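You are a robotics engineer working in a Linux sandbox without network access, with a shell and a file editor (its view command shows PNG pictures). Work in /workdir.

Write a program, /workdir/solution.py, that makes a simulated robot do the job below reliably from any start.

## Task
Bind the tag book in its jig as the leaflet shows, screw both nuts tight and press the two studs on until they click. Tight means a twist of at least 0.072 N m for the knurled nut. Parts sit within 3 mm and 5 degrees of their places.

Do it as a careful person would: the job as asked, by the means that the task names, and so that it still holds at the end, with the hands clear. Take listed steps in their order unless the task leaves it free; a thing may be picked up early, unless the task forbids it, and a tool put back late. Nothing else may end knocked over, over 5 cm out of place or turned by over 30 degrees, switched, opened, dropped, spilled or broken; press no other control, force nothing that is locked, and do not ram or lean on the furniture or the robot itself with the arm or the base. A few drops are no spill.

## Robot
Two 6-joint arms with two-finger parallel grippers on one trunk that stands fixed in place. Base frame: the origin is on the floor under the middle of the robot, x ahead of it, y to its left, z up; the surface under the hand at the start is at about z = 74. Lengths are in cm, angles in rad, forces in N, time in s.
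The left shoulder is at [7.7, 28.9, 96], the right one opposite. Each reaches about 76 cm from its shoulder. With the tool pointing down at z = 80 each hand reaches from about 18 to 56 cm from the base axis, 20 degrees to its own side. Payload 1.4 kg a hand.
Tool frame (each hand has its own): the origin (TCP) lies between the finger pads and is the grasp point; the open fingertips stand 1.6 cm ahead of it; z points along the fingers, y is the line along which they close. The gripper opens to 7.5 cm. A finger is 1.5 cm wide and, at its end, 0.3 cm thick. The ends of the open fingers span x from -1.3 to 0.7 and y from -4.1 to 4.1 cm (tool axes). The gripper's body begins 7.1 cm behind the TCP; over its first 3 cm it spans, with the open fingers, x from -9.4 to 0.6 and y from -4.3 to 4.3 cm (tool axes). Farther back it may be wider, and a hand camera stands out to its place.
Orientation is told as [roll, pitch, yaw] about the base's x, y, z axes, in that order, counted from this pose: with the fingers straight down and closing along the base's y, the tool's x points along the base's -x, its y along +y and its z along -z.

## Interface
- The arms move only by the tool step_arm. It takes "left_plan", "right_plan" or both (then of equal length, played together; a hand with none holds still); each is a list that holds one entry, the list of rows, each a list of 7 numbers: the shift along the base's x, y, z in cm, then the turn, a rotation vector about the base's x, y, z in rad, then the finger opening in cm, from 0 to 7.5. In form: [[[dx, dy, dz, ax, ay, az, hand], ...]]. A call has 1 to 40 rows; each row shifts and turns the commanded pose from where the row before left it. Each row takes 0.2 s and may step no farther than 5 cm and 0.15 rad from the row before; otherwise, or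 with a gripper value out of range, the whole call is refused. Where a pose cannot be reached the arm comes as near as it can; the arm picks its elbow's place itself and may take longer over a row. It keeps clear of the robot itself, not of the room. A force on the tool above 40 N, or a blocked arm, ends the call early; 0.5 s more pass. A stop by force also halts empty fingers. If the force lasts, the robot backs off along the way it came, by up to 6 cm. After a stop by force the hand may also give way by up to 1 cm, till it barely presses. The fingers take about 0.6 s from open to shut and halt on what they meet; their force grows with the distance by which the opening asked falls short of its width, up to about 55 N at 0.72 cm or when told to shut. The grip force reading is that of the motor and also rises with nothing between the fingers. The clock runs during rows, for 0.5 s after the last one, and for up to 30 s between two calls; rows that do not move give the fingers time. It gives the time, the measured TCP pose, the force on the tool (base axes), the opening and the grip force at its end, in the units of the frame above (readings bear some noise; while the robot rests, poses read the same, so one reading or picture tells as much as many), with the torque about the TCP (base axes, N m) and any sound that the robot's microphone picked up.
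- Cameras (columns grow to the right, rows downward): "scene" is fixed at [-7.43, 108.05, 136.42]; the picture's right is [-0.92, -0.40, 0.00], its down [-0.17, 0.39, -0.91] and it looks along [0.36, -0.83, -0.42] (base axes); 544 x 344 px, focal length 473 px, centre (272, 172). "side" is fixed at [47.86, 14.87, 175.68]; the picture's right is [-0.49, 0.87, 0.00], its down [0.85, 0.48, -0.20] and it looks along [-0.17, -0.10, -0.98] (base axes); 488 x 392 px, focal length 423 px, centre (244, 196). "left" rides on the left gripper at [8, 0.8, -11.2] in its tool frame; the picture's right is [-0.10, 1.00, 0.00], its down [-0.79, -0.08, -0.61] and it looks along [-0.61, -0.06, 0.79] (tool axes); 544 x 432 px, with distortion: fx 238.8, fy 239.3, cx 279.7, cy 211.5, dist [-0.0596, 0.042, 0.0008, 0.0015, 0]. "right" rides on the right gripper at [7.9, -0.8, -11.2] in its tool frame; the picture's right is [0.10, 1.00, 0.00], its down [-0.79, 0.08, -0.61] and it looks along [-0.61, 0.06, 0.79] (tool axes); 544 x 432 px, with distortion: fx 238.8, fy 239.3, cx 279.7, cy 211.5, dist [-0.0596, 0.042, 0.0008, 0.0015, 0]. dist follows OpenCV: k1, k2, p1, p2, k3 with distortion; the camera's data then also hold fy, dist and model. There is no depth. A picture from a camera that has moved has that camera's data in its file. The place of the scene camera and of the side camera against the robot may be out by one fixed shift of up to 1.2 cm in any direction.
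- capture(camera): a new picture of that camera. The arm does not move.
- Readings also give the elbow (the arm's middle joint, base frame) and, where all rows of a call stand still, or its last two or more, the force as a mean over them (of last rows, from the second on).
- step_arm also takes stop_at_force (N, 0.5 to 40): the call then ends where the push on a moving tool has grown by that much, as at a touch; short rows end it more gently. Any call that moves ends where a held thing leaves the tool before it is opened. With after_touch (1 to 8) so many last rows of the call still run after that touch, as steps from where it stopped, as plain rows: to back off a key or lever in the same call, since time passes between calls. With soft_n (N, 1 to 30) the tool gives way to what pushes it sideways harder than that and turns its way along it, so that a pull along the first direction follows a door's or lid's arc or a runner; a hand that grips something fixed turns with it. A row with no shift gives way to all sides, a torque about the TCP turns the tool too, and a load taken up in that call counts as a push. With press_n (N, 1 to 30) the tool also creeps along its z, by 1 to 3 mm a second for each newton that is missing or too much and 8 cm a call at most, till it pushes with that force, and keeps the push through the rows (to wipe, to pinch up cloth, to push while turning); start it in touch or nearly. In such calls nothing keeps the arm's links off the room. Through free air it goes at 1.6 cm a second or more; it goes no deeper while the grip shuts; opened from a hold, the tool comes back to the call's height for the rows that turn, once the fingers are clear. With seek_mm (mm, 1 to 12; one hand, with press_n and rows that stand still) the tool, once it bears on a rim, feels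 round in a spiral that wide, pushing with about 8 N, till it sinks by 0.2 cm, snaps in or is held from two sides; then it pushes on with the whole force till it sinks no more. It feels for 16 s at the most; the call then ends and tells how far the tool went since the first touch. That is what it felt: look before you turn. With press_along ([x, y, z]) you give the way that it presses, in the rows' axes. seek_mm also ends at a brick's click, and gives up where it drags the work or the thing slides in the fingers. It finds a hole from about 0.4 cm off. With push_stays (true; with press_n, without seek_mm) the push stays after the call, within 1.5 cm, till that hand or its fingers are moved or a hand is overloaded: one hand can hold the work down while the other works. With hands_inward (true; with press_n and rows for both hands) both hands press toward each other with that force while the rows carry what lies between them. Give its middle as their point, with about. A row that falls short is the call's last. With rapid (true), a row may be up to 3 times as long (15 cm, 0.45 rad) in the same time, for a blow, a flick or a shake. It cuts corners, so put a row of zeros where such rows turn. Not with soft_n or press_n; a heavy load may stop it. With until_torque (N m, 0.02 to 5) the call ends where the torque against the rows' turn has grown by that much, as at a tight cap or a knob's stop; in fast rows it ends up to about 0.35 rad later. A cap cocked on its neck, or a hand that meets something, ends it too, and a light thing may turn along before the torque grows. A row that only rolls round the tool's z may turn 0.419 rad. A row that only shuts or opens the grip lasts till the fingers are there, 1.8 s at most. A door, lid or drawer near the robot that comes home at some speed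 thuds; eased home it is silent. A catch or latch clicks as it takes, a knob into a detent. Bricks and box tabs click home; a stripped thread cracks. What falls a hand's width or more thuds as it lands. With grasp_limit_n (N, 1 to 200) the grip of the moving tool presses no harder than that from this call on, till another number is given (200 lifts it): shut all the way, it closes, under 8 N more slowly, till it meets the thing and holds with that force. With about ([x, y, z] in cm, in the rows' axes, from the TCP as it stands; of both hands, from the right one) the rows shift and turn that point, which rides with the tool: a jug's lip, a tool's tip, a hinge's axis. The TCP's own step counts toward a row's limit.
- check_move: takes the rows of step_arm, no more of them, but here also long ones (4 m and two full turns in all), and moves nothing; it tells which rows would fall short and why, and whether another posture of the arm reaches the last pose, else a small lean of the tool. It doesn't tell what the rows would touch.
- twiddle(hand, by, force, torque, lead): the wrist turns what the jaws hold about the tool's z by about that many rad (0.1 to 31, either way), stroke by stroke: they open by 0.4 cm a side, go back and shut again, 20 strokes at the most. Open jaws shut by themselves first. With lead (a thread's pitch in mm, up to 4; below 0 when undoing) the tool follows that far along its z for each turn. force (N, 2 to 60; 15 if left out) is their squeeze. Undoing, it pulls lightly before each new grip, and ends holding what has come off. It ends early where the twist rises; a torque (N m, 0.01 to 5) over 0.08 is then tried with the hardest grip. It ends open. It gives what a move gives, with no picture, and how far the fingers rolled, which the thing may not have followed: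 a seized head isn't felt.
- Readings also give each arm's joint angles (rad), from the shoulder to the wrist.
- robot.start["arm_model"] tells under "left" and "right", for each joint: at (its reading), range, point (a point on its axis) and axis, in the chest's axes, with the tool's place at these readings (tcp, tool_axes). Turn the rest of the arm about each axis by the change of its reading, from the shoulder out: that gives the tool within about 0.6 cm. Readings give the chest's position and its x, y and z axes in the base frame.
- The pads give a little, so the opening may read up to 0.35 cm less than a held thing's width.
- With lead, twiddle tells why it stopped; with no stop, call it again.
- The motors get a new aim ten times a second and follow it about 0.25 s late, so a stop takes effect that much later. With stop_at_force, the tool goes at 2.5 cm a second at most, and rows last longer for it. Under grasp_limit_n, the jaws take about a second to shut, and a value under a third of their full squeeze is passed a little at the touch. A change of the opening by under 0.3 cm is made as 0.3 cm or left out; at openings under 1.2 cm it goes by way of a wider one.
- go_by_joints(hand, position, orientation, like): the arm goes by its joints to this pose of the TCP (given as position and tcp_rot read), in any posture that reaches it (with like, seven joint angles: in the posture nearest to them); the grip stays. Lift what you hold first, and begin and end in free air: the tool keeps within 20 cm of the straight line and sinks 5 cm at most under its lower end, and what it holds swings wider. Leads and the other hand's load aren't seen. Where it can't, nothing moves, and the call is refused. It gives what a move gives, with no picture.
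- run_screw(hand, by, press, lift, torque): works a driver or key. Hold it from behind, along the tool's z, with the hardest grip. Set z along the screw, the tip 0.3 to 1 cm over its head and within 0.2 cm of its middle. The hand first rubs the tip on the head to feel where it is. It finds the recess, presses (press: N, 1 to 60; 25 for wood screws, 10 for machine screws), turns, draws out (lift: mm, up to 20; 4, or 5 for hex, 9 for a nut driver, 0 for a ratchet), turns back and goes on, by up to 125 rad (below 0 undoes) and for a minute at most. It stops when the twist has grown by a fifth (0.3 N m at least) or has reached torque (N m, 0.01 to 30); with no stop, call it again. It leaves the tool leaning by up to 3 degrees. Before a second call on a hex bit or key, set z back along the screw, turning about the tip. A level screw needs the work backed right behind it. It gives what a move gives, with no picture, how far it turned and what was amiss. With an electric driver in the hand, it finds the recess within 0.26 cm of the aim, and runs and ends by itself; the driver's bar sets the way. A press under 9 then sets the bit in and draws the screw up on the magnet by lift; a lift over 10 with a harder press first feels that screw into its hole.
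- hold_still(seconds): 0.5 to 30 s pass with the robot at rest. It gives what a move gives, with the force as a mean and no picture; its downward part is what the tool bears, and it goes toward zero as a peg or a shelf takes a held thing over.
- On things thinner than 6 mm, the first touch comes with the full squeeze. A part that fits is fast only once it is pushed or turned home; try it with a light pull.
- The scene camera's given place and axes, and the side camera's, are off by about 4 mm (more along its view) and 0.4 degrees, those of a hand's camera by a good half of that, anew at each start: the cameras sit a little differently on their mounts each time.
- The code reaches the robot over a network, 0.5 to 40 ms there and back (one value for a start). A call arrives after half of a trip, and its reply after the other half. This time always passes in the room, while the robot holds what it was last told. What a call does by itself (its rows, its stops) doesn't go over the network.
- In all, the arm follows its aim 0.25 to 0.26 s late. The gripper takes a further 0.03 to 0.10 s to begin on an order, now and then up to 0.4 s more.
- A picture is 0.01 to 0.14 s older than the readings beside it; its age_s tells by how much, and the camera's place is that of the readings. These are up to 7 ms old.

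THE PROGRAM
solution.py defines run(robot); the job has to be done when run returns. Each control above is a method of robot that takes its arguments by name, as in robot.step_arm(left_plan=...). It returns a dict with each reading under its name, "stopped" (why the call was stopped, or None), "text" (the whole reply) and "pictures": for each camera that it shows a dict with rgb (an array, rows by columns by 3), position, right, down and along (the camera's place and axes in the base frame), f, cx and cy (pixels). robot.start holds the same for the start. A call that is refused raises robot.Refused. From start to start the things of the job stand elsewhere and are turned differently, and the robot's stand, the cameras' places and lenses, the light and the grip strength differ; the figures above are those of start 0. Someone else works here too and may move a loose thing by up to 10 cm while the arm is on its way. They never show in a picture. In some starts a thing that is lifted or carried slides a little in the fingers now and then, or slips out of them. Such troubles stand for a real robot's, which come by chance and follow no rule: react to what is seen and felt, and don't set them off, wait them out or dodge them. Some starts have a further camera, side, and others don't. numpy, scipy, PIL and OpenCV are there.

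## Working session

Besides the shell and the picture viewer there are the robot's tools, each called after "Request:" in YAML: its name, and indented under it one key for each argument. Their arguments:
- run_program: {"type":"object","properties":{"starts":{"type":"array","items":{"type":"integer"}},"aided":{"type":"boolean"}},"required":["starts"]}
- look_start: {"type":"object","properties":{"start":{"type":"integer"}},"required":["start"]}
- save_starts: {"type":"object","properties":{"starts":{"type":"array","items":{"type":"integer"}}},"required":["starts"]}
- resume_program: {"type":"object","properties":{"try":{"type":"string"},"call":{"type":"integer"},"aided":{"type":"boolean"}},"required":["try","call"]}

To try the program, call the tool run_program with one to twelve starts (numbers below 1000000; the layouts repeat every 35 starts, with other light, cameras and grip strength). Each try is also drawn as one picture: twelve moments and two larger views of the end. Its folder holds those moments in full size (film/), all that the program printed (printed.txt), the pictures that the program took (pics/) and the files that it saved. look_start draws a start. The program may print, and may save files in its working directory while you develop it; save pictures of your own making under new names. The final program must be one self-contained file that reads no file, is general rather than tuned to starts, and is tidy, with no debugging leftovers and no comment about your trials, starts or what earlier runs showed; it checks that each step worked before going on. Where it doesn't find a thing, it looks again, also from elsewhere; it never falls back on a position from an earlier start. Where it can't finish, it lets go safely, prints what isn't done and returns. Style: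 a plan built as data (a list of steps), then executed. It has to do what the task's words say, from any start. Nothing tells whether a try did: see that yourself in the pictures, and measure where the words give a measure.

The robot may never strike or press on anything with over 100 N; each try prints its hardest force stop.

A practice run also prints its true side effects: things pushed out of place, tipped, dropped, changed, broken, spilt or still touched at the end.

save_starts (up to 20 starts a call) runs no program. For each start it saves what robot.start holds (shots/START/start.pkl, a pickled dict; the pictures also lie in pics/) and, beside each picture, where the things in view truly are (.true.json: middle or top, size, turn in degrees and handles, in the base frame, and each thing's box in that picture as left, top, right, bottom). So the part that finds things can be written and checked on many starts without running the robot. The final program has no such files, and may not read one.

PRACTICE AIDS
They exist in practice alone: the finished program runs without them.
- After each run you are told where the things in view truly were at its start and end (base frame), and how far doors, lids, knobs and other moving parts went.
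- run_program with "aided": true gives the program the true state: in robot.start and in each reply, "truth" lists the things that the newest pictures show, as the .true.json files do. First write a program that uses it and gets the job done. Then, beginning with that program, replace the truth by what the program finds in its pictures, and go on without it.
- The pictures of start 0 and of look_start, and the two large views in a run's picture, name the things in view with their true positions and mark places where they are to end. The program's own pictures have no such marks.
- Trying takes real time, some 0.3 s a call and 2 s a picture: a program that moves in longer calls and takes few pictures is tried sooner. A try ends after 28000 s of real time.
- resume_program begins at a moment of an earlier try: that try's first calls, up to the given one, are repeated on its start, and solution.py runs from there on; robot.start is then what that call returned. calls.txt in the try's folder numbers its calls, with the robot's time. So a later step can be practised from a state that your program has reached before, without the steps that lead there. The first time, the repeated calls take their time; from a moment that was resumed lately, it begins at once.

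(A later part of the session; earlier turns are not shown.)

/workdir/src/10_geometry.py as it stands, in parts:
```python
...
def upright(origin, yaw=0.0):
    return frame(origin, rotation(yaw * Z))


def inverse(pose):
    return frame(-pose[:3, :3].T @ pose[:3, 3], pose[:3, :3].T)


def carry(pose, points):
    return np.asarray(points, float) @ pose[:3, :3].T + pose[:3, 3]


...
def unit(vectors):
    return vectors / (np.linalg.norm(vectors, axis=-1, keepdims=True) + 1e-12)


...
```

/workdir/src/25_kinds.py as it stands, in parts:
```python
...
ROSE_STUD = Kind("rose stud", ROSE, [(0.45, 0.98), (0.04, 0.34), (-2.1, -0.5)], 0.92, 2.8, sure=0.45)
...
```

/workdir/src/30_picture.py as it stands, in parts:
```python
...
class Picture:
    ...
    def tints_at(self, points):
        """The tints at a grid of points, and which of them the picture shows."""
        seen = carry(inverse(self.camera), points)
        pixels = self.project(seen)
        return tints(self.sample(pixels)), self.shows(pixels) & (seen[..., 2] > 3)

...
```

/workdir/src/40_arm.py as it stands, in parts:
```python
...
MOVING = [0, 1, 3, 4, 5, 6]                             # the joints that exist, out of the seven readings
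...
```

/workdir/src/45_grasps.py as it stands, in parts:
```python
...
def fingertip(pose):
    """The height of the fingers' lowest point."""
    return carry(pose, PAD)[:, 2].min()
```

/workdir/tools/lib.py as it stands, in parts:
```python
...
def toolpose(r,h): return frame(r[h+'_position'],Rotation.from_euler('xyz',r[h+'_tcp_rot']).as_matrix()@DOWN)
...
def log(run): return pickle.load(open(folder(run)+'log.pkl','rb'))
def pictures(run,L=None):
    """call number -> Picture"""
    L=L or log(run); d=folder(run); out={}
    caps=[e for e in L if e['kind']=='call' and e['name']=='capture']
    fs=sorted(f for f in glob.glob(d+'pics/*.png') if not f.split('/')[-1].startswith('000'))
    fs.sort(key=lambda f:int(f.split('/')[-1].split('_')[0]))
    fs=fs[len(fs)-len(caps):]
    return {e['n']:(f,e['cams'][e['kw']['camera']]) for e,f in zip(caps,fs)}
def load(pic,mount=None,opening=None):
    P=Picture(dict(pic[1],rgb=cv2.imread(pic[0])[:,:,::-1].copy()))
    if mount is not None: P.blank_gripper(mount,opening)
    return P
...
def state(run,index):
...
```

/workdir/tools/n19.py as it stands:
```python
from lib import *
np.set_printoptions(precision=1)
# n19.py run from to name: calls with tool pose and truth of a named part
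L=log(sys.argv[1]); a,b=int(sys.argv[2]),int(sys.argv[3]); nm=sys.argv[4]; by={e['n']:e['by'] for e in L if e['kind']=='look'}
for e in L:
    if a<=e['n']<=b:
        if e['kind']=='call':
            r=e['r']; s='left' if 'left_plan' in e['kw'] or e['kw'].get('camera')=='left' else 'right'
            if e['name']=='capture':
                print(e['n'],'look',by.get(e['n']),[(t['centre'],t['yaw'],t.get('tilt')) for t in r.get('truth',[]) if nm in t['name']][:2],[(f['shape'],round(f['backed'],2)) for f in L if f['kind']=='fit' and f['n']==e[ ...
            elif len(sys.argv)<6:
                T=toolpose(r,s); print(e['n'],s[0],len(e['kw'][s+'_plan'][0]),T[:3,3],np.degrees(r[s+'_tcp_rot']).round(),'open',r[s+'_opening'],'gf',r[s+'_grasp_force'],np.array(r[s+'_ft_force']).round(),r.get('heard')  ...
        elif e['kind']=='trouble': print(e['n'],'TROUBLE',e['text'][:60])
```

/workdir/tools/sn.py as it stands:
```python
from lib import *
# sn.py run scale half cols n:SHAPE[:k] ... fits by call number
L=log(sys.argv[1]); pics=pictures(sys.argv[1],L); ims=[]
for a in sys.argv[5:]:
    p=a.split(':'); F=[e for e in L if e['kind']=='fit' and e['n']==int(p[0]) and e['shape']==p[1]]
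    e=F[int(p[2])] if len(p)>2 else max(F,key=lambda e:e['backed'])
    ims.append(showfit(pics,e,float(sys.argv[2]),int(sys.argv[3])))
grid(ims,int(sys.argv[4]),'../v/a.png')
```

View /workdir/v/a.png

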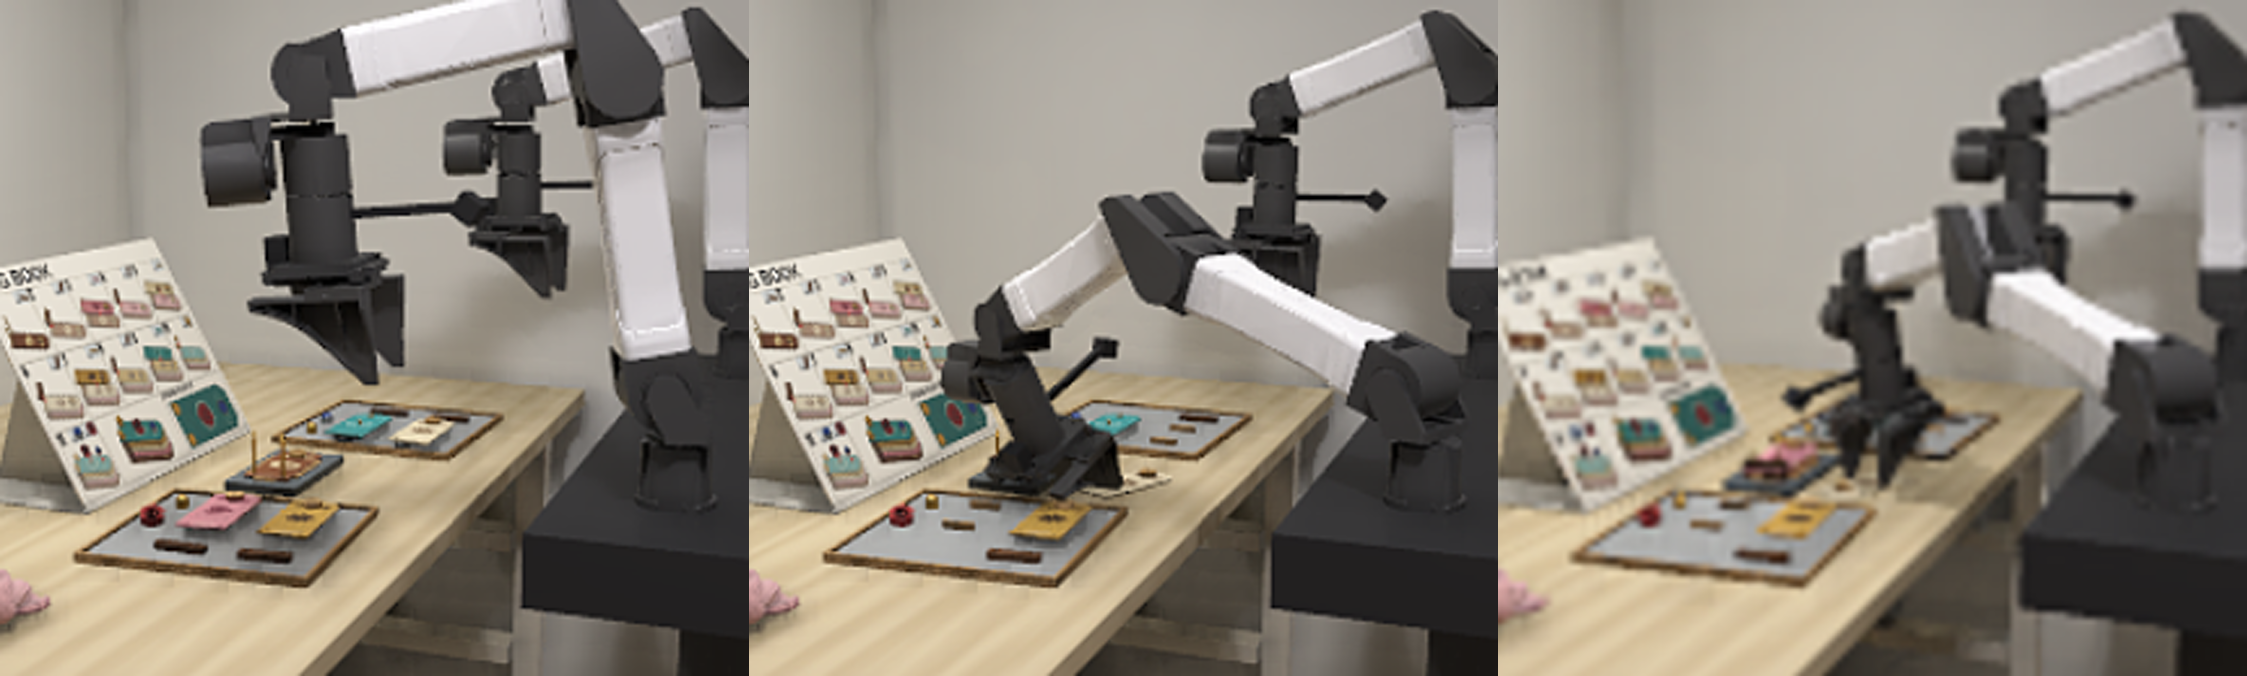

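```bash
cd /workdir/tools; python - <<'EOF'
from lib import *
np.set_printoptions(precision=1)
L=log('034:114')
for e in L:
    if e['kind']=='call' and e['name']=='step_arm' and (384<=e['n']<=397 or 402<=e['n']<=407 or 565<=e['n']<=569 or 587<=e['n']<=590):
        r=e['r']; T=toolpose(r,'left'); F=np.array(r['left_ft_force']); M=np.array(r['left_ft_torque'])
        c=np.cross(F,M)/(F@F)*100
        print(e['n'],T[:3,3],np.degrees(r['left_tcp_rot']).round(),'F',F,'M',M,'tool F',T[:3,:3].T@F,'contact in tool',T[:3,:3].T@c,'base',T[:3,3]+c)
for e in L:
    if e['kind']=='call' and e['name']=='capture' and e['n'] in (28,109,125,203,241,350,386,398,409,436,507,570,581):
        print(e['n'],[(t['name'][:6],t['centre'],t['yaw'],t.get('tilt')) for t in e['r']['truth'] if t['name'] in('gold page','binding jig')])
EOF
```

```text
384 [45.3 -7.3 86.8] [-7. -6. 64.] F [ 9.5 -8.9  0.2] M [ 0.1 -0.   0. ] tool F [  3.7 -12.4   1. ] contact in tool [ 0.  -0.  -0.2] base [45.2 -7.4 87. ]
385 [47.5 -1.1 86.1] [-6. 30. 61.] F [11.3 -4.4 -0.9] M [0.1 0.1 0.1] tool F [ -2.  -11.9   1.3] contact in tool [ 0.9 -0.2 -0.5] base [47.4 -1.5 87. ]
386 [47.8 -1.2 79.5] [-7. 30. 60.] F [-0.4 -0.4  3. ] M [0.2 0.1 0.1] tool F [ 2.  -0.1 -2.3] contact in tool [-3.1  4.6 -3. ] base [45.5  4.6 80. ]
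388 [47.8 -1.4 78.4] [-8. 32. 60.] F [-3.2  2.   7.6] M [ 0.3 -0.2  0.1] tool F [ 3.9  2.9 -7. ] contact in tool [-3.7 -1.  -2.5] base [50.6  2.2 78.6]
389 [47.7 -1.6 78.3] [-8. 33. 60.] F [-11.4   5.4  10.9] M [ 0.3 -0.5  0.3] tool F [  6.8  11.3 -10.1] contact in tool [-2.  -1.5 -3. ] base [50.3  0.9 79.9]
390 [47.6 -1.4 78.1] [-8. 33. 58.] F [-10.2   6.4  13.4] M [ 0.4 -0.5  0.4] tool F [  7.2  10.3 -12.9] contact in tool [-2.9 -1.4 -2.7] base [50.5  1.4 79. ]
391 [47.7 -1.5 78. ] [-8. 33. 58.] F [-3.7  3.4 15.9] M [ 0.5 -0.7  0.4] tool F [  7.9   2.9 -14.4] contact in tool [-4.  -2.4 -2.7] base [52.   1.8 78.4]
392 [47.6 -1.5 77.9] [-8. 33. 58.] F [-8.8  5.9 18.8] M [ 0.5 -0.9  0.4] tool F [  9.9   8.3 -17.3] contact in tool [-3.3 -2.5 -3.1] base [51.8  1.4 79. ]
393 [47.7 -1.5 78. ] [-8. 33. 58.] F [-5.5  5.2 19. ] M [ 0.4 -1.   0.5] tool F [  9.1   5.1 -17.6] contact in tool [-3.7 -3.5 -2.9] base [52.9  1.1 78.7]
394 [47.8 -1.5 77.9] [-8. 33. 59.] F [-0.2  3.7 18.8] M [ 0.6 -1.1  0.4] tool F [  7.7  -0.2 -17.5] contact in tool [-5.1 -3.8 -2.2] base [53.7  1.5 77.4]
395 [47.8 -1.6 77.9] [-8. 33. 59.] F [-5.   5.5 20.5] M [ 0.6 -1.2  0.4] tool F [  9.4   4.6 -19.2] contact in tool [-4.3 -3.8 -3. ] base [53.5  1.5 78.5]
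396 [47.8 -1.6 77.9] [-7. 33. 60.] F [-6.2  5.3 19.9] M [ 0.4 -1.1  0.5] tool F [  9.6   5.8 -18.3] contact in tool [-3.3 -3.6 -2.9] base [52.9  0.8 78.9]
397 [47.6 -1.6 78.5] [-7. 35. 60.] F [-10.1   4.4   9.2] M [ 0.3 -0.3  0.2] tool F [ 6.4 10.  -8.1] contact in tool [-2.  -0.8 -2.6] base [49.6  0.9 79.5]
402 [47.5 -1.7 78. ] [-9. 34. 57.] F [-11.1   8.5  19.7] M [ 0.5 -1.1  0.7] tool F [ 10.1  11.1 -18.9] contact in tool [-3.4 -2.9 -3.5] base [52.2  1.3 79.3]
403 [47.5 -1.7 78. ] [-9. 35. 58.] F [-6.4  8.8 23.6] M [ 0.6 -1.1  0.6] tool F [ 10.4   6.7 -22.9] contact in tool [-3.8 -2.8 -2.6] base [52.2  1.1 78.2]
404 [47.6 -1.7 78. ] [-9. 35. 57.] F [-7.7  9.1 22.1] M [ 0.7 -1.1  0.6] tool F [  9.9   8.2 -21.6] contact in tool [-3.9 -3.  -2.9] base [52.4  1.3 78.4]
405 [47.6 -1.7 77.9] [-9. 35. 58.] F [-2.4  8.  23.8] M [ 0.7 -1.3  0.7] tool F [  9.3   2.8 -23.3] contact in tool [-4.8 -3.7 -2.4] base [53.4  1.3 77.5]
406 [47.6 -1.8 77.9] [-8. 35. 58.] F [-9.8 10.5 24.4] M [ 0.6 -1.4  0.6] tool F [ 11.1  10.5 -23.8] contact in tool [-3.5 -3.5 -3.2] base [52.8  0.9 78.9]
407 [47.6 -1.8 77.9] [-8. 35. 59.] F [-12.7  11.6  24.6] M [ 0.5 -1.4  0.7] tool F [ 11.6  13.6 -24.1] contact in tool [-2.7 -3.4 -3.2] base [52.4  0.4 79.3]
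565 [47.6 -1.6 77.1] [-7. 31. 60.] F [-4.6  3.5 12.3] M [ 1.2  0.1 -0.2] tool F [  5.8   4.3 -11.5] contact in tool [-6.6  4.3 -1.7] base [46.8  6.  74.6]
566 [47.5 -1.6 77. ] [-7. 31. 60.] F [-7.3  2.7 12.1] M [ 1.2  0.1 -0.2] tool F [  7.4   6.5 -10.5] contact in tool [-5.4  3.8 -1.5] base [46.8  4.9 75.1]
567 [47.5 -1.6 77. ] [-7. 31. 60.] F [-2.1  2.1 13.1] M [ 1.3  0.  -0.2] tool F [  6.1   1.5 -11.9] contact in tool [-7.8  4.6 -3.4] base [47.3  7.9 75.5]
568 [47.5 -1.6 77. ] [-7. 31. 60.] F [-6.1  3.2 12.3] M [ 1.3  0.1 -0.1] tool F [  6.6   5.6 -11.1] contact in tool [-6.8  4.2 -1.9] base [47.   6.2 74.7]
569 [47.6 -1.6 77.2] [-7. 31. 60.] F [-5.5  2.5  7.1] M [ 0.6 -0.1 -0.1] tool F [ 4.1  5.3 -6.5] contact in tool [-4.  2. -1.] base [47.7  2.8 75.8]
587 [47.7 -1.3 77. ] [-7. 31. 60.] F [-4.5  0.7 12. ] M [1.2 0.1 0. ] tool F [ 7.5  3.1 -9.9] contact in tool [-6.6  4.9 -3.5] base [46.6  7.5 76.1]
588 [47.7 -1.3 77. ] [-7. 31. 60.] F [-5.9  2.4 11.6] M [1.3 0.2 0. ] tool F [  6.7   5.2 -10.2] contact in tool [-7.1  4.9 -2.1] base [46.6  7.2 74.8]
589 [47.7 -1.3 77. ] [-7. 31. 60.] F [-1.5  0.6 12.6] M [1.5 0.2 0.1] tool F [  6.6   0.3 -10.8] contact in tool [-8.7  6.3 -5.1] base [46.5 10.5 76.3]
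590 [47.8 -1.3 77. ] [-7. 31. 60.] F [-3.6  0.9 12.7] M [1.6 0.2 0.2] tool F [  7.4   2.3 -10.7] contact in tool [-8.9  6.4 -4.8] base [46.5 10.6 75.8]
28 [('gold p', [47.1, 15.4, 76.0], -87.0, 0), ('bindin', [57.0, -4.0, 74.8], -90.0, 0)]
109 [('gold p', [47.1, 15.4, 76.0], -87.0, 0), ('bindin', [57.0, -4.0, 74.8], -90.0, 0)]
125 [('gold p', [47.1, 15.4, 76.0], -87.0, 0), ('bindin', [57.0, -4.0, 74.8], -90.0, 0)]
203 [('gold p', [47.1, 15.4, 76.0], -87.0, 0), ('bindin', [57.0, -4.0, 74.8], -90.0, 0)]
241 [('gold p', [47.1, 15.4, 76.0], -87.0, 0), ('bindin', [57.0, -4.0, 74.8], -90.0, 0)]
350 [('gold p', [47.1, 15.4, 76.0], -87.0, 0), ('bindin', [57.0, -4.0, 74.8], -90.0, 0)]
398 [('gold p', [47.1, 15.4, 76.0], -87.0, 0), ('bindin', [57.0, -4.0, 74.8], -90.0, 0)]
409 [('gold p', [47.1, 15.4, 76.0], -87.0, 0), ('bindin', [57.0, -4.0, 74.8], -90.0, 0)]
507 [('gold p', [47.1, 15.4, 76.0], -87.0, 0), ('bindin', [57.1, -4.1, 74.8], -90.0, 0)]
570 [('gold p', [46.7, 15.5, 76.0], -87.0, 0), ('bindin', [57.7, -4.5, 74.8], -92.0, 0)]
581 [('gold p', [46.7, 15.5, 76.0], -87.0, 0), ('bindin', [57.7, -4.5, 74.8], -92.0, 0)]
```

```bash
cd /workdir/tools; python n19.py 034:137 632 760 rose x | sed 's/np.float64//g' | cut -c1-150 | head -50; python n1.py 30 034:137 034:121 | grep " 11 \|^ 10 \|121 10" | cut -c1-150
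```

```text
632 look inspect [([49.5, 20.6, 75.6], -88.0, 0)] [('JIG', (0.98)), ('NUT', (0.92)), ('NUT', (0.92)), ('NUT', (0.92))]
635 look approach [([49.5, 20.6, 75.6], -88.0, 0)] [('ROSE', (0.88))]
642 look gauge [([49.5, 20.6, 75.6], -88.0, 0)] [('ROSE', (0.78))]
647 look take_hold [([49.5, 20.6, 75.6], -88.0, 0)] [('ROSE', (0.76))]
650 look pick [([49.4, 20.6, 84.6], -88.0, 1)] [('ROSE', (0.96))]
661 look approach [([30.2, -5.3, 75.0], -132.0, 0)] [('ROSE', (0.69))]
664 look survey [([30.2, -5.3, 75.0], -132.0, 0)] [('ROSE', (0.83))]
667 look approach [([30.2, -5.3, 75.0], -132.0, 0)] [('ROSE', (0.85))]
670 look survey [([30.2, -5.3, 75.0], -132.0, 0)] [('ROSE', (0.97))]
673 look approach [([30.2, -5.3, 75.0], -132.0, 0)] [('ROSE', (0.8))]
676 look survey [([30.2, -5.3, 75.0], -132.0, 0)] [('ROSE', (0.8))]
679 look approach [([30.2, -5.3, 75.0], -132.0, 0)] [('ROSE', (0.75))]
682 look survey [([30.2, -5.3, 75.0], -132.0, 0)] [('ROSE', (0.86))]
685 look approach [([30.2, -5.3, 75.0], -132.0, 0)] [('ROSE', (0.8)), ('ROSE', (0.78))]
688 look survey [([30.2, -5.3, 75.0], -132.0, 0)] [('ROSE', (0.94))]
691 look approach [([30.2, -5.3, 75.0], -132.0, 0)] [('ROSE', (0.75))]
694 look survey [([30.2, -5.3, 75.0], -132.0, 0)] [('ROSE', (0.8))]
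697 look approach [([30.2, -5.3, 75.0], -132.0, 0)] [('ROSE', (0.75)), ('ROSE', (0.75))]
700 look survey [([30.2, -5.3, 75.0], -132.0, 0)] [('ROSE', (0.83))]
700 TROUBLE the rose stud could not be picked up
706 look inspect [([30.2, -5.3, 75.0], -132.0, 0)] [('JIG', (0.84)), ('ROSE', (0.46)), ('ROSE', (0.41)), ('ROSE', (0.41))]
709 look approach [([30.2, -5.3, 75.0], -132.0, 0)] [('ROSE', (0.78))]
712 look survey [([30.2, -5.3, 75.0], -132.0, 0)] [('ROSE', (0.94))]
715 look approach [([30.2, -5.3, 75.0], -132.0, 0)] [('ROSE', (0.8)), ('ROSE', (0.82))]
718 look survey [([30.2, -5.3, 75.0], -132.0, 0)] [('ROSE', (0.86))]
721 look approach [([30.2, -5.3, 75.0], -132.0, 0)] [('ROSE', (0.75)), ('ROSE', (0.78))]
729 look gauge [([30.2, -5.3, 75.0], -132.0, 0)] [('ROSE', (0.68))]
734 look take_hold [([30.2, -5.3, 75.0], -132.0, 0)] [('ROSE', (0.73))]
737 look pick [([30.0, -5.3, 84.4], -132.0, 1)] [('ROSE', (0.86))]
739 look line_up [([42.3, -3.2, 84.7], -141.0, 1)] [('ROSE', (0.82)), ('COVER', (0.83))]
741 look line_up [([42.3, -3.5, 82.0], -142.0, 1)] [('ROSE', (0.91)), ('COVER', (0.86))]
746 look line_up [([42.3, -3.5, 81.8], -142.0, 1)] [('ROSE', (0.95)), ('COVER', (0.85))]
748 look line_up [([42.4, -3.5, 81.9], -142.0, 1)] [('ROSE', (0.91)), ('COVER', (0.84))]
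758 look line_up [([42.3, -3.4, 81.8], -142.0, 1)] [('ROSE', (0.91)), ('COVER', (0.83))]
760 look line_up [([42.4, -3.4, 81.9], -142.0, 1)] [('ROSE', (0.86)), ('COVER', (0.85))]
 10 sits 533 est [ 0.8 -0.4  3.5] true [ 1. -1.  3.] err [-0.1  0.6  0.5] 0.88 1.00 46 (0, 0, 80.3)
 10 sits 538 est [ 0.4 -0.4  3.9] true [ 1. -1.  3.] err [-0.6  0.6  0.9] 0.85 1.00 45 (0, 0, 80.3)
 10 sits 545 est [-1.1  0.3 -0.5] true [-1.  0. -1.] err [-0.1  0.3  0.5] 0.92 0.95 45 (0, 0, 80.3)
 11 sits 746 est [ 0.5 -0.7  2.5] true [2.8 0.1 0. ] err [-2.3 -0.8  2.5] 0.85 0.95 46 (1, 0, 80.3)
 11 sits 758 est [0.8 0.  2.6] true [3.5 0.8 0. ] err [-2.7 -0.8  2.6] 0.83 0.91 46 (1, 0, 80.3)
 11 sits 763 est [ 1.1 -0.1  2.4] true [3.5 0.8 0. ] err [-2.4 -0.9  2.4] 0.82 0.95 46 (1, 0, 80.3)
 11 sits 770 est [-0.6  0.1  2.4] true [2.1 0.8 0. ] err [-2.7 -0.6  2.4] 0.84 0.95 45 (1, 0, 80.3)
 11 sits 777 est [1.9 0.1 2.5] true [4.2 0.1 0. ] err [-2.3  0.   2.5] 0.84 0.95 46 (1, 0, 80.3)
 11 sits 788 est [1.5 2.1 2.5] true [4.2 2.9 0. ] err [-2.7 -0.7  2.5] 0.82 0.86 46 (2, 0, 80.3)
 11 sits 798 est [ 1.  -1.   2.5] true [ 3.6 -0.6  0. ] err [-2.5 -0.4  2.5] 0.82 0.95 45 (1, 0, 80.3)
 11 sits 806 est [-2.8 -0.1 -1.9] true [ 0.  0. -5.] err [-2.8 -0.1  3.1] 0.84 0.86 44 (2, 0, 80.3)
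 11 sits 808 est [-2.7 -0.1 -2. ] true [ 0.  0. -5.] err [-2.7 -0.1  3. ] 0.87 0.95 44 (2, 0, 80.3)
 10 sits 595 est [ 4.7 -3.1 -3.1] true [37.   8.5 -6. ] err [-32.3 -11.6   2.9] 0.88 0.68 45 (0, 0, 80.3)
 10 sits 608 est [ 4.8 -3.2 -0.3] true [ 7.7 -3.1 -3. ] err [-3.  -0.1  2.7] 0.90 0.64 44 (1, 0, 80.3)
 10 sits 622 est [ 5.4 -2.7  0.2] true [ 8.7 -2.9 -3. ] err [-3.4  0.1  3.2] 0.88 0.63 45 (2, 0, 80.3)
 10 sits 634 est [ 5.9 -2.3 -3.2] true [37.   8.4 -6. ] err [-31.1 -10.7   2.8] 0.89 0.73 46 (0, 0, 80.3)
 10 sits 648 est [ 5.4 -1.4 -4.1] true [35.9  8.5 -6. ] err [-30.5 -10.    1.9] 0.93 0.85 44 (0, 0, 80.3)
 10 sits 657 est [1.2 0.4 5.4] true [4.  0.1 5. ] err [-2.8  0.3  0.4] 0.89 0.71 61 (17, 0, 80.3)
 10 sits 668 est [ 5.4 -2.8  4.5] true [ 4.6 -2.8  4. ] err [0.8 0.  0.5] 0.90 0.90 61 (17, 0, 80.3)
 10 sits 681 est [-1.4  0.1  2.4] true [-1.1  0.1  3. ] err [-0.2  0.  -0.6] 0.92 1.00 46 (2, 0, 80.3)
 10 sits 683 est [-0.3  0.8 -1.8] true [-1.1  0.1 -2. ] err [0.8 0.7 0.2] 0.92 1.00 46 (1, 1, 80.4)
 11 sits 854 est [0.4 0.2 1. ] true [ 2.2 -0.2  0. ] err [-1.8  0.4  1. ] 0.85 0.67 46 (1, 0, 80.3)
 11 sits 861 est [-0.9 -0.1 -3.6] true [ 0. -0. -5.] err [-1.  -0.1  1.4] 0.87 0.59 45 (1, 0, 80.3)
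```

```bash
cd /workdir/tools; python - <<'EOF'
from lib import *
np.set_printoptions(precision=1)
L=log('034:121')
for e in L:
    if 575<=e['n']<=625:
        if e['kind']=='call' and e['name']=='step_arm':
            r=e['r']; s='left' if 'left_plan' in e['kw'] else 'right'
            print(e['n'],s[0],len(e['kw'][s+'_plan'][0]),np.round(r[s+'_position'],2).tolist(),np.degrees(r[s+'_tcp_rot']).round(1),r[s+'_opening'],np.array(r[s+'_ft_force']).round(),np.array(r[s+'_joint angles'])[MOVING].round(3).tolist())
        if e['kind']=='call' and e['name']=='capture': print(e['n'],'look',[(t['centre'],t.get('tilt')) for t in e['r']['truth'] if t['name']=='knurled nut'],[(f['shape'],round(float(f['backed']),2),(f['camera']@f['pose'])[:3,3].round(2).tolist()) for f in L if f['kind']=='fit' and f['n']==e['n']])
EOF
```

```text
575 look [([48.9, -3.8, 80.9], 0), ([40.2, -2.6, 74.7], 0)] [('NUT', 0.54, [39.79, -2.35, 74.5])]
576 l 3 [39.91, -2.3, 76.38] [  0.9 -13.7 -44.2] 1.36 [ 3. -3. -0.] [0.766, 0.913, 1.365, 0.625, 1.585, -0.005]
577 l 8 [39.7, -2.14, 85.34] [  1.  -13.5 -44.4] 1.36 [ 1.  0. -3.] [0.768, 0.778, 1.236, 0.894, 1.587, -0.007]
578 look [([48.9, -3.8, 80.9], 0), ([40.1, -2.5, 83.7], 1)] [('NUT', 0.8, [39.78, -2.26, 83.5])]
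579 l 9 [44.99, -3.57, 85.37] [  1.  -14.  -11.3] 1.36 [-10.   9.  -2.] [0.714, 1.066, 0.703, 1.168, 1.705, 0.504]
580 look [([48.9, -3.8, 80.9], 0), ([45.5, -3.8, 83.8], 1)] [('NUT', 0.6, [45.12, -3.67, 83.54]), ('COVER', 0.87, [47.18, -3.84, 79.8])]
581 l 5 [44.95, -3.92, 83.32] [  1.5 -14.5 -10.4] 1.36 [-4.  4.  3.] [0.723, 1.075, 0.766, 1.094, 1.723, 0.529]
582 look [([48.9, -3.7, 80.9], 0), ([45.7, -3.9, 81.8], 1)] [('NUT', 0.73, [45.26, -3.74, 81.44]), ('COVER', 0.94, [47.03, -3.82, 79.86])]
583 l 6 [45.1, -4.3, 83.29] [  0.6 -15.  -10.1] 1.36 [0. 0. 2.] [0.723, 1.075, 0.77, 1.077, 1.714, 0.532]
584 l 6 [45.06, -4.28, 82.89] [  0.8 -14.7  -9.7] 1.36 [-3.  4.  2.] [0.724, 1.084, 0.768, 1.077, 1.717, 0.539]
585 l 6 [45.04, -4.24, 82.86] [  0.9 -14.6  -9.9] 1.36 [-10.   9.   0.] [0.724, 1.086, 0.764, 1.08, 1.717, 0.538]
586 l 6 [45.05, -4.23, 82.84] [  1.  -14.7 -10.1] 1.36 [ 2. -2.  2.] [0.724, 1.084, 0.768, 1.077, 1.717, 0.534]
587 l 6 [45.01, -4.18, 82.84] [  1.  -14.6 -10.2] 1.36 [ 1.  0. -0.] [0.724, 1.084, 0.77, 1.077, 1.717, 0.532]
588 l 6 [44.98, -4.17, 82.83] [  1.1 -14.6 -10.2] 1.36 [ 3. -1.  1.] [0.724, 1.084, 0.77, 1.079, 1.719, 0.532]
589 l 6 [44.88, -4.13, 82.8] [  1.3 -14.3 -10.3] 1.36 [-8.  8. -1.] [0.724, 1.086, 0.768, 1.084, 1.719, 0.532]
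590 l 6 [44.87, -4.14, 82.8] [  1.3 -14.3 -10.3] 1.36 [-4.  3.  1.] [0.726, 1.086, 0.768, 1.084, 1.719, 0.532]
591 l 6 [44.83, -4.11, 82.8] [  1.4 -14.2 -10.4] 1.36 [-8.  7. -2.] [0.726, 1.087, 0.766, 1.087, 1.719, 0.532]
592 l 6 [44.83, -4.1, 82.8] [  1.4 -14.3 -10.4] 1.36 [-1.  0.  0.] [0.726, 1.086, 0.768, 1.086, 1.719, 0.532]
593 l 6 [45.01, -4.28, 82.68] [  1.1 -14.8 -10.2] 1.36 [ 1. -1.  3.] [0.726, 1.087, 0.77, 1.073, 1.721, 0.534]
594 l 4 [45.05, -4.23, 82.4] [  1.3 -14.7 -10.2] 1.36 [ 3. -2.  4.] [0.724, 1.093, 0.77, 1.07, 1.721, 0.534]
595 look [([48.9, -3.7, 80.9], 0), ([45.8, -4.2, 80.9], 1)] [('NUT', 0.68, [45.33, -4.05, 80.51]), ('COVER', 0.88, [46.83, -3.63, 79.92])]
596 l 11 [45.31, -4.38, 83.31] [  0.7 -15.5 -10. ] 1.36 [-0. -1. -3.] [0.724, 1.079, 0.763, 1.073, 1.721, 0.534]
597 look [([48.9, -3.7, 80.9], 0), ([46.0, -4.4, 81.7], 2)] [('NUT', 0.76, [45.57, -4.25, 81.36]), ('COVER', 0.87, [46.91, -3.76, 80.06])]
598 l 3 [44.83, -3.9, 83.5] [  1.3 -13.8  -9.6] 1.36 [-8.  7. -1.] [0.721, 1.087, 0.737, 1.124, 1.716, 0.543]
599 look [([48.9, -3.7, 80.9], 0), ([45.4, -4.0, 82.0], 1)] [('NUT', 0.81, [44.96, -3.86, 81.58]), ('COVER', 0.87, [46.9, -3.76, 79.92])]
600 l 6 [45.08, -4.01, 83.54] [  1.1 -14.2  -9.5] 1.36 [-3.  2.  1.] [0.719, 1.089, 0.731, 1.119, 1.717, 0.543]
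601 l 6 [45.06, -3.93, 83.46] [  1.2 -14.1  -9.5] 1.36 [-0. -0.  1.] [0.719, 1.089, 0.733, 1.119, 1.717, 0.543]
602 l 6 [44.89, -3.88, 83.48] [  1.3 -13.8  -9.5] 1.36 [1. 0. 1.] [0.719, 1.089, 0.733, 1.126, 1.716, 0.543]
603 l 6 [44.95, -4.0, 83.46] [  0.9 -13.8  -9.6] 1.36 [-3.  3.  0.] [0.719, 1.091, 0.731, 1.121, 1.71, 0.539]
604 l 6 [44.89, -3.87, 83.52] [  1.3 -13.6  -9.6] 1.36 [-6.  4.  1.] [0.719, 1.093, 0.726, 1.133, 1.714, 0.539]
605 l 6 [44.91, -3.88, 83.5] [  1.2 -13.6  -9.6] 1.36 [-4.  2.  1.] [0.719, 1.093, 0.724, 1.131, 1.712, 0.539]
606 l 10 [45.06, -4.17, 83.27] [  1.1 -14.1  -9.7] 1.36 [-9.  8.  2.] [0.721, 1.103, 0.717, 1.122, 1.714, 0.541]
607 l 4 [45.05, -4.18, 82.69] [  1.3 -13.8  -9.8] 1.36 [-9.  8. -0.] [0.723, 1.117, 0.712, 1.119, 1.716, 0.541]
608 look [([48.8, -3.7, 80.9], 0), ([45.8, -4.2, 81.2], 1)] [('NUT', 0.64, [45.28, -4.05, 80.82]), ('COVER', 0.9, [46.78, -3.61, 79.95])]
609 l 10 [45.38, -4.36, 83.64] [  0.6 -14.9  -9.5] 1.36 [ 6. -5. -2.] [0.721, 1.098, 0.71, 1.115, 1.716, 0.541]
610 look [([48.9, -3.7, 80.9], 0), ([46.0, -4.4, 82.0], 1)] [('NUT', 0.7, [45.58, -4.35, 81.73]), ('COVER', 0.9, [46.89, -3.77, 80.08])]
611 l 3 [44.74, -3.9, 83.58] [  1.6 -13.9  -9.7] 1.36 [11. -9. -1.] [0.724, 1.082, 0.742, 1.124, 1.721, 0.545]
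612 look [([48.9, -3.7, 80.9], 0), ([45.4, -3.8, 81.9], 1)] [('NUT', 0.85, [45.01, -3.76, 81.65]), ('COVER', 0.94, [46.96, -3.75, 80.0])]
613 l 6 [44.69, -3.89, 83.6] [  1.7 -13.8  -9.8] 1.36 [ 4. -4. -2.] [0.724, 1.084, 0.74, 1.127, 1.723, 0.543]
614 l 6 [44.76, -3.94, 83.63] [  1.6 -14.  -10.1] 1.36 [ 5. -4. -1.] [0.724, 1.082, 0.74, 1.124, 1.723, 0.538]
615 l 6 [45.09, -4.21, 83.76] [  1.1 -15.1  -9.9] 1.36 [ 11. -10.   1.] [0.724, 1.075, 0.752, 1.1, 1.724, 0.538]
616 l 6 [45.07, -4.16, 83.77] [  1.2 -15.1 -10. ] 1.36 [10. -8. -0.] [0.726, 1.075, 0.752, 1.101, 1.726, 0.538]
617 l 6 [44.76, -3.86, 83.76] [  1.9 -14.2 -10.2] 1.36 [-2.  3. -3.] [0.726, 1.077, 0.749, 1.122, 1.728, 0.538]
618 l 6 [44.74, -3.94, 83.77] [  1.7 -14.2 -10.3] 1.36 [-0.  1. -3.] [0.726, 1.075, 0.749, 1.121, 1.724, 0.534]
619 l 6 [44.9, -4.06, 83.8] [  1.5 -14.8 -10.1] 1.36 [ 3. -2. -1.] [0.726, 1.075, 0.749, 1.11, 1.728, 0.538]
620 l 11 [45.1, -4.14, 83.25] [  1.5 -15.  -10.1] 1.36 [-2.  4.  2.] [0.726, 1.086, 0.75, 1.096, 1.73, 0.536]
621 l 4 [45.12, -4.12, 82.74] [  1.6 -14.8 -10.1] 1.36 [ 0. -1.  3.] [0.724, 1.094, 0.752, 1.087, 1.73, 0.536]
622 look [([48.8, -3.7, 80.9], 0), ([45.9, -4.2, 81.2], 2)] [('NUT', 0.63, [45.38, -4.04, 80.87]), ('COVER', 0.88, [46.81, -3.63, 79.94])]
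623 l 10 [45.31, -4.2, 83.63] [  1.2 -15.5  -9.9] 1.36 [-2.  1. -3.] [0.724, 1.079, 0.75, 1.093, 1.73, 0.536]
624 look [([48.9, -3.7, 80.9], 0), ([45.9, -4.2, 82.0], 2)] [('NUT', 0.74, [45.55, -4.18, 81.72]), ('COVER', 0.86, [46.94, -3.7, 80.03])]
625 l 3 [44.62, -3.53, 83.51] [  1.8 -13.7  -9.9] 1.36 [ 5. -6. -1.] [0.721, 1.068, 0.773, 1.112, 1.721, 0.538]
```

```bash
cd /workdir/tools; cat > n21.py <<'EOF'
from lib import *
np.set_printoptions(precision=1)
# gauge: calls before it, force, and the error of the part's height at the first sits
for d in sorted(glob.glob('/workdir/runs/%s_start*'%sys.argv[1])):
    r=d.split('start')[-1]; L=log(sys.argv[1]+':'+r); calls={e['n']:e for e in L if e['kind']=='call'}; last=None; step=0
    for e in L:
        if e['kind']=='step': step=e['index']
        if e['kind']=='fit' and e['by'][-1]=='gauge':
            n=e['n']; s=calls[n]['kw']['camera']; zs=[calls[k]['r'][s+'_position'][2] for k in (n-3,n-2,n-1)]; fz=calls[n-1]['r'][s+'_ft_force'][2]
            T=e['camera']@inverse(e['mount'])
            last='%s %s %d%s %s dz %.2f %.2f F %.0f tip %.2f b%.2f tilt %d'%(r,step,n,s[0],e['shape'],zs[1]-zs[0],zs[2]-zs[1],fz,fingertip(T),e['backed'],np.degrees(np.arccos(-T[2,2])))
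        if e['kind']=='fit' and e['shape']=='COVER' and e['by'][-1]=='line_up' and last:
            C=e['camera']@e['pose']; N=e['camera']@e['others'][-1][1]; nm={9:'knurled nut',10:'knurled nut',11:'red rose stud',12:'blue jewel stud'}[step]
            loc=np.array({9:[1.9,0,.9],10:[-1.9,0,.9],11:[0,-5,.9],12:[0,-9.2,.9]}[step])
            T=calls[e['n']]['r'].get('truth',[]); n=[t for t in T if t['name']==nm]; c=[t for t in T if t['name']=='teal front cover']
            if n and c and N[2,3]<82.5:
                s=unit((N[:3,3]-e['camera'][:3,3])*[1,1,0]); A=np.array([s,np.cross(Z,s),Z]); est=A@(N[:3,3]-carry(C,loc))*10
                n=max(n,key=lambda t:t['centre'][2]); c=c[0]; y=np.radians((c['yaw']+45)%90-45); post=carry(upright(c['centre'],y),(loc+[0,5.3,-.45]))
                print(last,'err',est-A@(np.array(n['centre'])-n['size'][2]/2*Z-post)*10); last=None
EOF
python n21.py 034
```

```text
106 9 416l NUT dz -0.81 -0.04 F 6 tip 74.59 b0.90 tilt 34 err [-2.1 -0.2  0.6]
106 10 602l NUT dz -0.39 -0.28 F 5 tip 74.15 b0.82 tilt 19 err [-0.5  0.3  0.7]
106 11 759r ROSE dz -0.50 -0.13 F 6 tip 74.10 b0.61 tilt 19 err [-1.8 -0.5  1.4]
106 12 799r JEWEL dz -0.31 -0.03 F 3 tip 74.61 b0.71 tilt 14 err [-1.   0.3  1.9]
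111 9 377l NUT dz -0.48 -0.01 F 5 tip 74.62 b1.00 tilt 13 err [-0.9 -0.1  0.7]
111 10 560l NUT dz -0.32 -0.31 F 5 tip 74.08 b0.92 tilt 14 err [-0.6  0.5  0.6]
111 11 673l ROSE dz -0.51 -0.48 F 3 tip 74.63 b0.78 tilt 14 err [0.3 0.2 0.4]
111 12 743l JEWEL dz -0.54 -0.29 F 6 tip 74.09 b0.76 tilt 19 err [-0.8  0.5  0.3]
116 9 422l NUT dz -0.67 -0.03 F 8 tip 74.13 b0.79 tilt 15 err [ 1.6  0.4 -0.4]
116 10 539l NUT dz -0.33 -0.34 F 6 tip 74.62 b0.89 tilt 14 err [-0.4 -0.1  2.3]
116 11 671l ROSE dz -0.65 -0.37 F 6 tip 74.63 b0.61 tilt 14 err [-1.6  0.   2.4]
116 12 716r JEWEL dz -0.36 -0.46 F 4 tip 74.43 b0.92 tilt 14 err [-0.7  0.1 -0.3]
121 9 372l NUT dz -0.96 -0.23 F 5 tip 74.55 b0.85 tilt 30 err [-1.9  0.1  0.5]
121 10 570l NUT dz -0.07 -0.31 F 6 tip 74.39 b0.74 tilt 14 err [-4.1  1.8  3.9]
121 11 836r ROSE dz -0.50 -0.02 F 8 tip 73.98 b0.73 tilt 13 err [-2.   0.2  1.5]
121 12 880r JEWEL dz -0.32 -0.11 F 5 tip 74.57 b0.80 tilt 15 err [-0.8 -0.3  1.2]
122 9 438l NUT dz -0.86 -0.07 F 6 tip 74.52 b0.88 tilt 44 err [-1.4 -0.1  0.5]
122 10 654l NUT dz -0.48 -0.39 F 5 tip 74.22 b0.93 tilt 34 err [-0.6 -0.9 -0.1]
122 11 834r ROSE dz -0.92 -0.16 F 4 tip 74.08 b0.76 tilt 24 err [-1.3 -0.2  1.2]
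122 12 882r JEWEL dz -0.30 -0.05 F 5 tip 74.47 b0.86 tilt 19 err [-0.2  0.5  0.8]
124 9 384l NUT dz -0.42 -0.04 F 4 tip 74.68 b0.93 tilt 14 err [-1.5 -0.4  0.7]
124 10 562l NUT dz -0.76 -0.09 F 6 tip 74.09 b0.93 tilt 14 err [-1.  -0.4  0.5]
124 11 679l ROSE dz -0.65 -0.25 F 5 tip 74.69 b0.66 tilt 14 err [ 0.5 -0.4  0.8]
124 12 746l JEWEL dz -0.76 -0.32 F 5 tip 74.09 b0.95 tilt 14 err [-0.2  0.5  1. ]
129 9 386l NUT dz -0.57 -0.27 F 4 tip 74.46 b0.90 tilt 19 err [-2.  -0.4  1. ]
129 10 528l NUT dz -0.56 -0.33 F 7 tip 74.17 b0.92 tilt 14 err [-1.1  0.6  0.3]
129 11 653l ROSE dz -0.33 -0.56 F 4 tip 74.44 b0.78 tilt 14 err [-1.   0.1  1.1]
129 12 724l JEWEL dz -0.53 -0.33 F 6 tip 74.16 b0.88 tilt 14 err [-1.5 -0.3  0.9]
137 9 399l NUT dz -0.42 -0.50 F 4 tip 74.22 b0.77 tilt 14 err [-0.7 -0.   0.7]
137 10 514l NUT dz -0.47 -0.38 F 4 tip 74.57 b0.92 tilt 14 err [-0.5  0.7  1. ]
137 11 729r ROSE dz -0.87 -0.07 F 6 tip 74.12 b0.68 tilt 13 err [-2.8 -0.7  2.9]
137 12 826r JEWEL dz -0.59 -0.36 F 4 tip 74.37 b0.88 tilt 14 err [-1.4 -0.5  0.5]
39 9 401l NUT dz -0.58 -0.29 F 3 tip 74.47 b0.95 tilt 39 err [-1.2 -0.3  0.4]
39 10 598l NUT dz -0.67 -0.30 F 5 tip 74.03 b0.98 tilt 34 err [-1.3  0.6  0.3]
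39 11 738l ROSE dz -0.64 -0.42 F 4 tip 74.48 b0.78 tilt 29 err [-1.3 -0.4  1.1]
39 12 779r JEWEL dz -0.48 -0.29 F 3 tip 74.52 b0.69 tilt 29 err [-1.4 -0.5  0.4]
45 9 387l NUT dz -0.36 -0.53 F 6 tip 74.46 b0.98 tilt 14 err [-0.9 -0.6  0.8]
45 10 528l NUT dz -0.57 -0.23 F 8 tip 74.07 b0.92 tilt 14 err [-0.4  0.9  0.7]
45 11 645l ROSE dz -0.44 -0.03 F 5 tip 74.42 b0.66 tilt 14 err [-0.1  0.   0.7]
45 12 715l JEWEL dz -0.64 -0.52 F 6 tip 74.06 b0.90 tilt 14 err [-2.   0.3  1.2]
62 9 412l NUT dz -0.75 -0.20 F 6 tip 74.09 b0.86 tilt 39 err [-1.8  0.6  0.5]
62 10 584l NUT dz -0.91 -0.07 F 6 tip 74.54 b0.87 tilt 34 err [-2.1  0.9  1.4]
62 11 784r ROSE dz -0.14 -0.65 F 4 tip 74.00 b0.61 tilt 14 err [-0.7 -0.2  0.6]
62 12 829r JEWEL dz -0.99 -0.03 F 4 tip 74.60 b0.92 tilt 19 err [-1.7  0.5  0.9]
```

```bash
cd /workdir/tools; cat n16.py; python - <<'EOF'
from lib import *
np.set_printoptions(precision=2)
for r in (121,122,39,137):
    h=[x for x in (state('034:%d'%r,13).worker,state('034:%d'%r,13).helper)]
    print(r,[(x.side,x.wear.round(2).tolist()) for x in h])
EOF
```

```text
from lib import *
np.set_printoptions(precision=2)
K={k.name:k for k in PARTS}; T={}
for d in sorted(glob.glob('/workdir/runs/0%s_start*'%sys.argv[1])):
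    run=d.split('/')[-1].replace('_start',':')
    try: L=log(run); pics=pictures(run,L)
    except Exception: continue
    looks={l['n']:l for l in L if l['kind']=='look'}
    for e in L:
        if e['kind']=='fit' and e.get('what') in K and 'search' not in e['by'] and e['backed']>.72 and looks[e['n']]['tint'] is not None:
            P=load(pics[e['n']],e['mount'],e['opening']); k=K[e['what']]
            found,shown=(r[0] for r in P.tints_at(carry(e['pose'],k.face)[None])); T.setdefault(k.name,[]).append(np.median(found[shown],0)-looks[e['n']]['tint'])
for n,v in T.items():
    v=np.array(v); k=K[n]; print('%-12s'%n,len(v),' '.join('%.2f..%.2f (%.2f..%.2f)'%(a,b,t-l,t+l) for a,b,t,l in zip(v.min(0),v.max(0),k.tint,k.leeway)))
121 [('right', [0.92, 0.97, 1.1, 1.2, 0.83, 0.91]), ('left', [0.7, 1.03, 1.0, 0.98, 0.97, 0.98])]
122 [('right', [1.0, 0.96, 0.97, 1.11, 0.96, 1.19]), ('left', [0.87, 0.99, 1.04, 1.12, 1.11, 1.17])]
39 [('right', [1.08, 0.93, 1.04, 1.18, 1.05, 1.12]), ('left', [0.89, 0.95, 1.03, 1.23, 0.91, 1.12])]
137 [('right', [1.0, 1.04, 1.04, 1.12, 0.96, 1.07]), ('left', [1.05, 0.99, 1.11, 1.27, 0.98, 1.03])]
```

```bash
cd /workdir/tools; timeout 550 python n16.py 34; python - <<'EOF'
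from lib import *
np.set_printoptions(precision=2)
L=log('034:137'); pics=pictures('034:137',L); looks={l['n']:l for l in L if l['kind']=='look'}
for e in L:
    if e['kind']=='fit' and e.get('what')=='rose stud' and 634<e['n']<725:
        P=load(pics[e['n']],e['mount'],e['opening']); k=ROSE_STUD
        found,shown=(r[0] for r in P.tints_at(carry(e['pose'],k.face)[None])); print(e['n'],e['by'],e['alike'],np.median(found[shown],0)-looks[e['n']]['tint'],round(shown.mean(),2),(e['camera']@e['pose'])[:3,3])
EOF
python sn.py 034:137 4 50 4 661:ROSE 667:ROSE 721:ROSE 729:ROSE 734:ROSE 642:ROSE 737:ROSE 746:ROSE
```

```text
spacer bar   70 0.04..0.24 (-0.02..0.34) -0.10..0.13 (-0.17..0.26) -1.45..-0.57 (-2.10..-0.30)
pink page    14 0.22..0.27 (0.13..0.34) 0.22..0.25 (0.16..0.32) -0.20..0.03 (-0.70..0.45)
cream page   28 -0.05..-0.01 (-0.08..0.03) 0.02..0.05 (0.01..0.10) -0.26..0.12 (-0.60..0.55)
gold page    11 0.11..0.13 (0.04..0.20) -0.43..-0.31 (-0.50..-0.22) -0.42..-0.20 (-1.00..0.30)
front cover  23 -0.75..-0.56 (-0.88..-0.45) 0.17..0.19 (0.08..0.28) -0.77..-0.32 (-1.30..0.10)
nut          33 0.15..0.19 (0.00..0.24) -0.51..-0.44 (-0.65..-0.14) -0.91..-0.54 (-1.50..0.25)
rose stud    23 0.65..0.81 (0.45..0.98) 0.11..0.19 (0.04..0.34) -2.22..-1.17 (-2.10..-0.50)
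jewel stud   15 -0.29..-0.14 (-0.45..-0.05) 0.47..0.70 (0.35..0.85) -1.11..-0.67 (-1.80..-0.05)
635 ['approach', 'fit_loose'] 1.0 [ 0.73  0.19 -1.39] 1.0 [49.03 20.76 74.81]
661 ['approach', 'fit_loose'] 0.0 [ 0.65  0.15 -2.21] 1.0 [29.82 -4.32 74.02]
664 ['search', 'fit_loose'] 1.0 [ 0.77  0.17 -1.25] 1.0 [29.6  -5.47 74.66]
667 ['approach', 'fit_loose'] 0.0 [ 0.66  0.14 -2.21] 1.0 [29.41 -4.85 74.89]
670 ['search', 'fit_loose'] 1.0 [ 0.7   0.18 -1.13] 0.94 [29.62 -5.57 74.55]
673 ['approach', 'fit_loose'] 0.0 [ 0.66  0.14 -2.12] 1.0 [29.47 -4.6  74.65]
676 ['search', 'fit_loose'] 1.0 [ 0.72  0.17 -1.24] 1.0 [29.61 -5.38 74.63]
679 ['approach', 'fit_loose'] 0.0 [ 0.67  0.14 -2.11] 1.0 [29.45 -4.79 74.86]
682 ['search', 'fit_loose'] 1.0 [ 0.79  0.18 -1.25] 1.0 [29.64 -5.49 74.62]
685 ['approach', 'fit_loose'] 0.0 [ 0.66  0.14 -2.12] 1.0 [29.6  -4.67 74.54]
685 ['search', 'fit_loose'] 0.0 [ 0.68  0.14 -2.12] 1.0 [29.62 -4.65 74.52]
688 ['search', 'fit_loose'] 1.0 [ 0.74  0.17 -1.17] 0.99 [29.66 -5.65 74.56]
691 ['approach', 'fit_loose'] 0.0 [ 0.68  0.17 -2.22] 1.0 [29.46 -4.66 74.64]
694 ['search', 'fit_loose'] 1.0 [ 0.73  0.17 -1.13] 1.0 [29.61 -5.38 74.65]
697 ['approach', 'fit_loose'] 0.0 [ 0.69  0.13 -2.18] 1.0 [29.47 -4.83 74.84]
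697 ['search', 'fit_loose'] 0.0 [ 0.65  0.15 -2.11] 1.0 [29.48 -4.82 74.82]
700 ['search', 'fit_loose'] 1.0 [ 0.74  0.17 -1.24] 1.0 [29.6  -5.48 74.58]
709 ['approach', 'fit_loose'] 0.0 [ 0.7   0.13 -2.14] 1.0 [29.52 -4.64 74.65]
712 ['search', 'fit_loose'] 1.0 [ 0.74  0.18 -1.2 ] 0.93 [29.61 -5.63 74.56]
715 ['approach', 'fit_loose'] 0.0 [ 0.67  0.15 -2.1 ] 1.0 [29.52 -4.64 74.59]
715 ['search', 'fit_loose'] 0.0 [ 0.65  0.14 -2.1 ] 1.0 [29.53 -4.62 74.56]
718 ['search', 'fit_loose'] 1.0 [ 0.73  0.17 -1.2 ] 1.0 [29.64 -5.34 74.63]
721 ['approach', 'fit_loose'] 0.0 [ 0.67  0.14 -2.11] 1.0 [29.51 -4.74 74.7 ]
721 ['search', 'fit_loose'] 1.0 [ 0.62  0.14 -2.09] 1.0 [29.51 -4.74 74.7 ]
```

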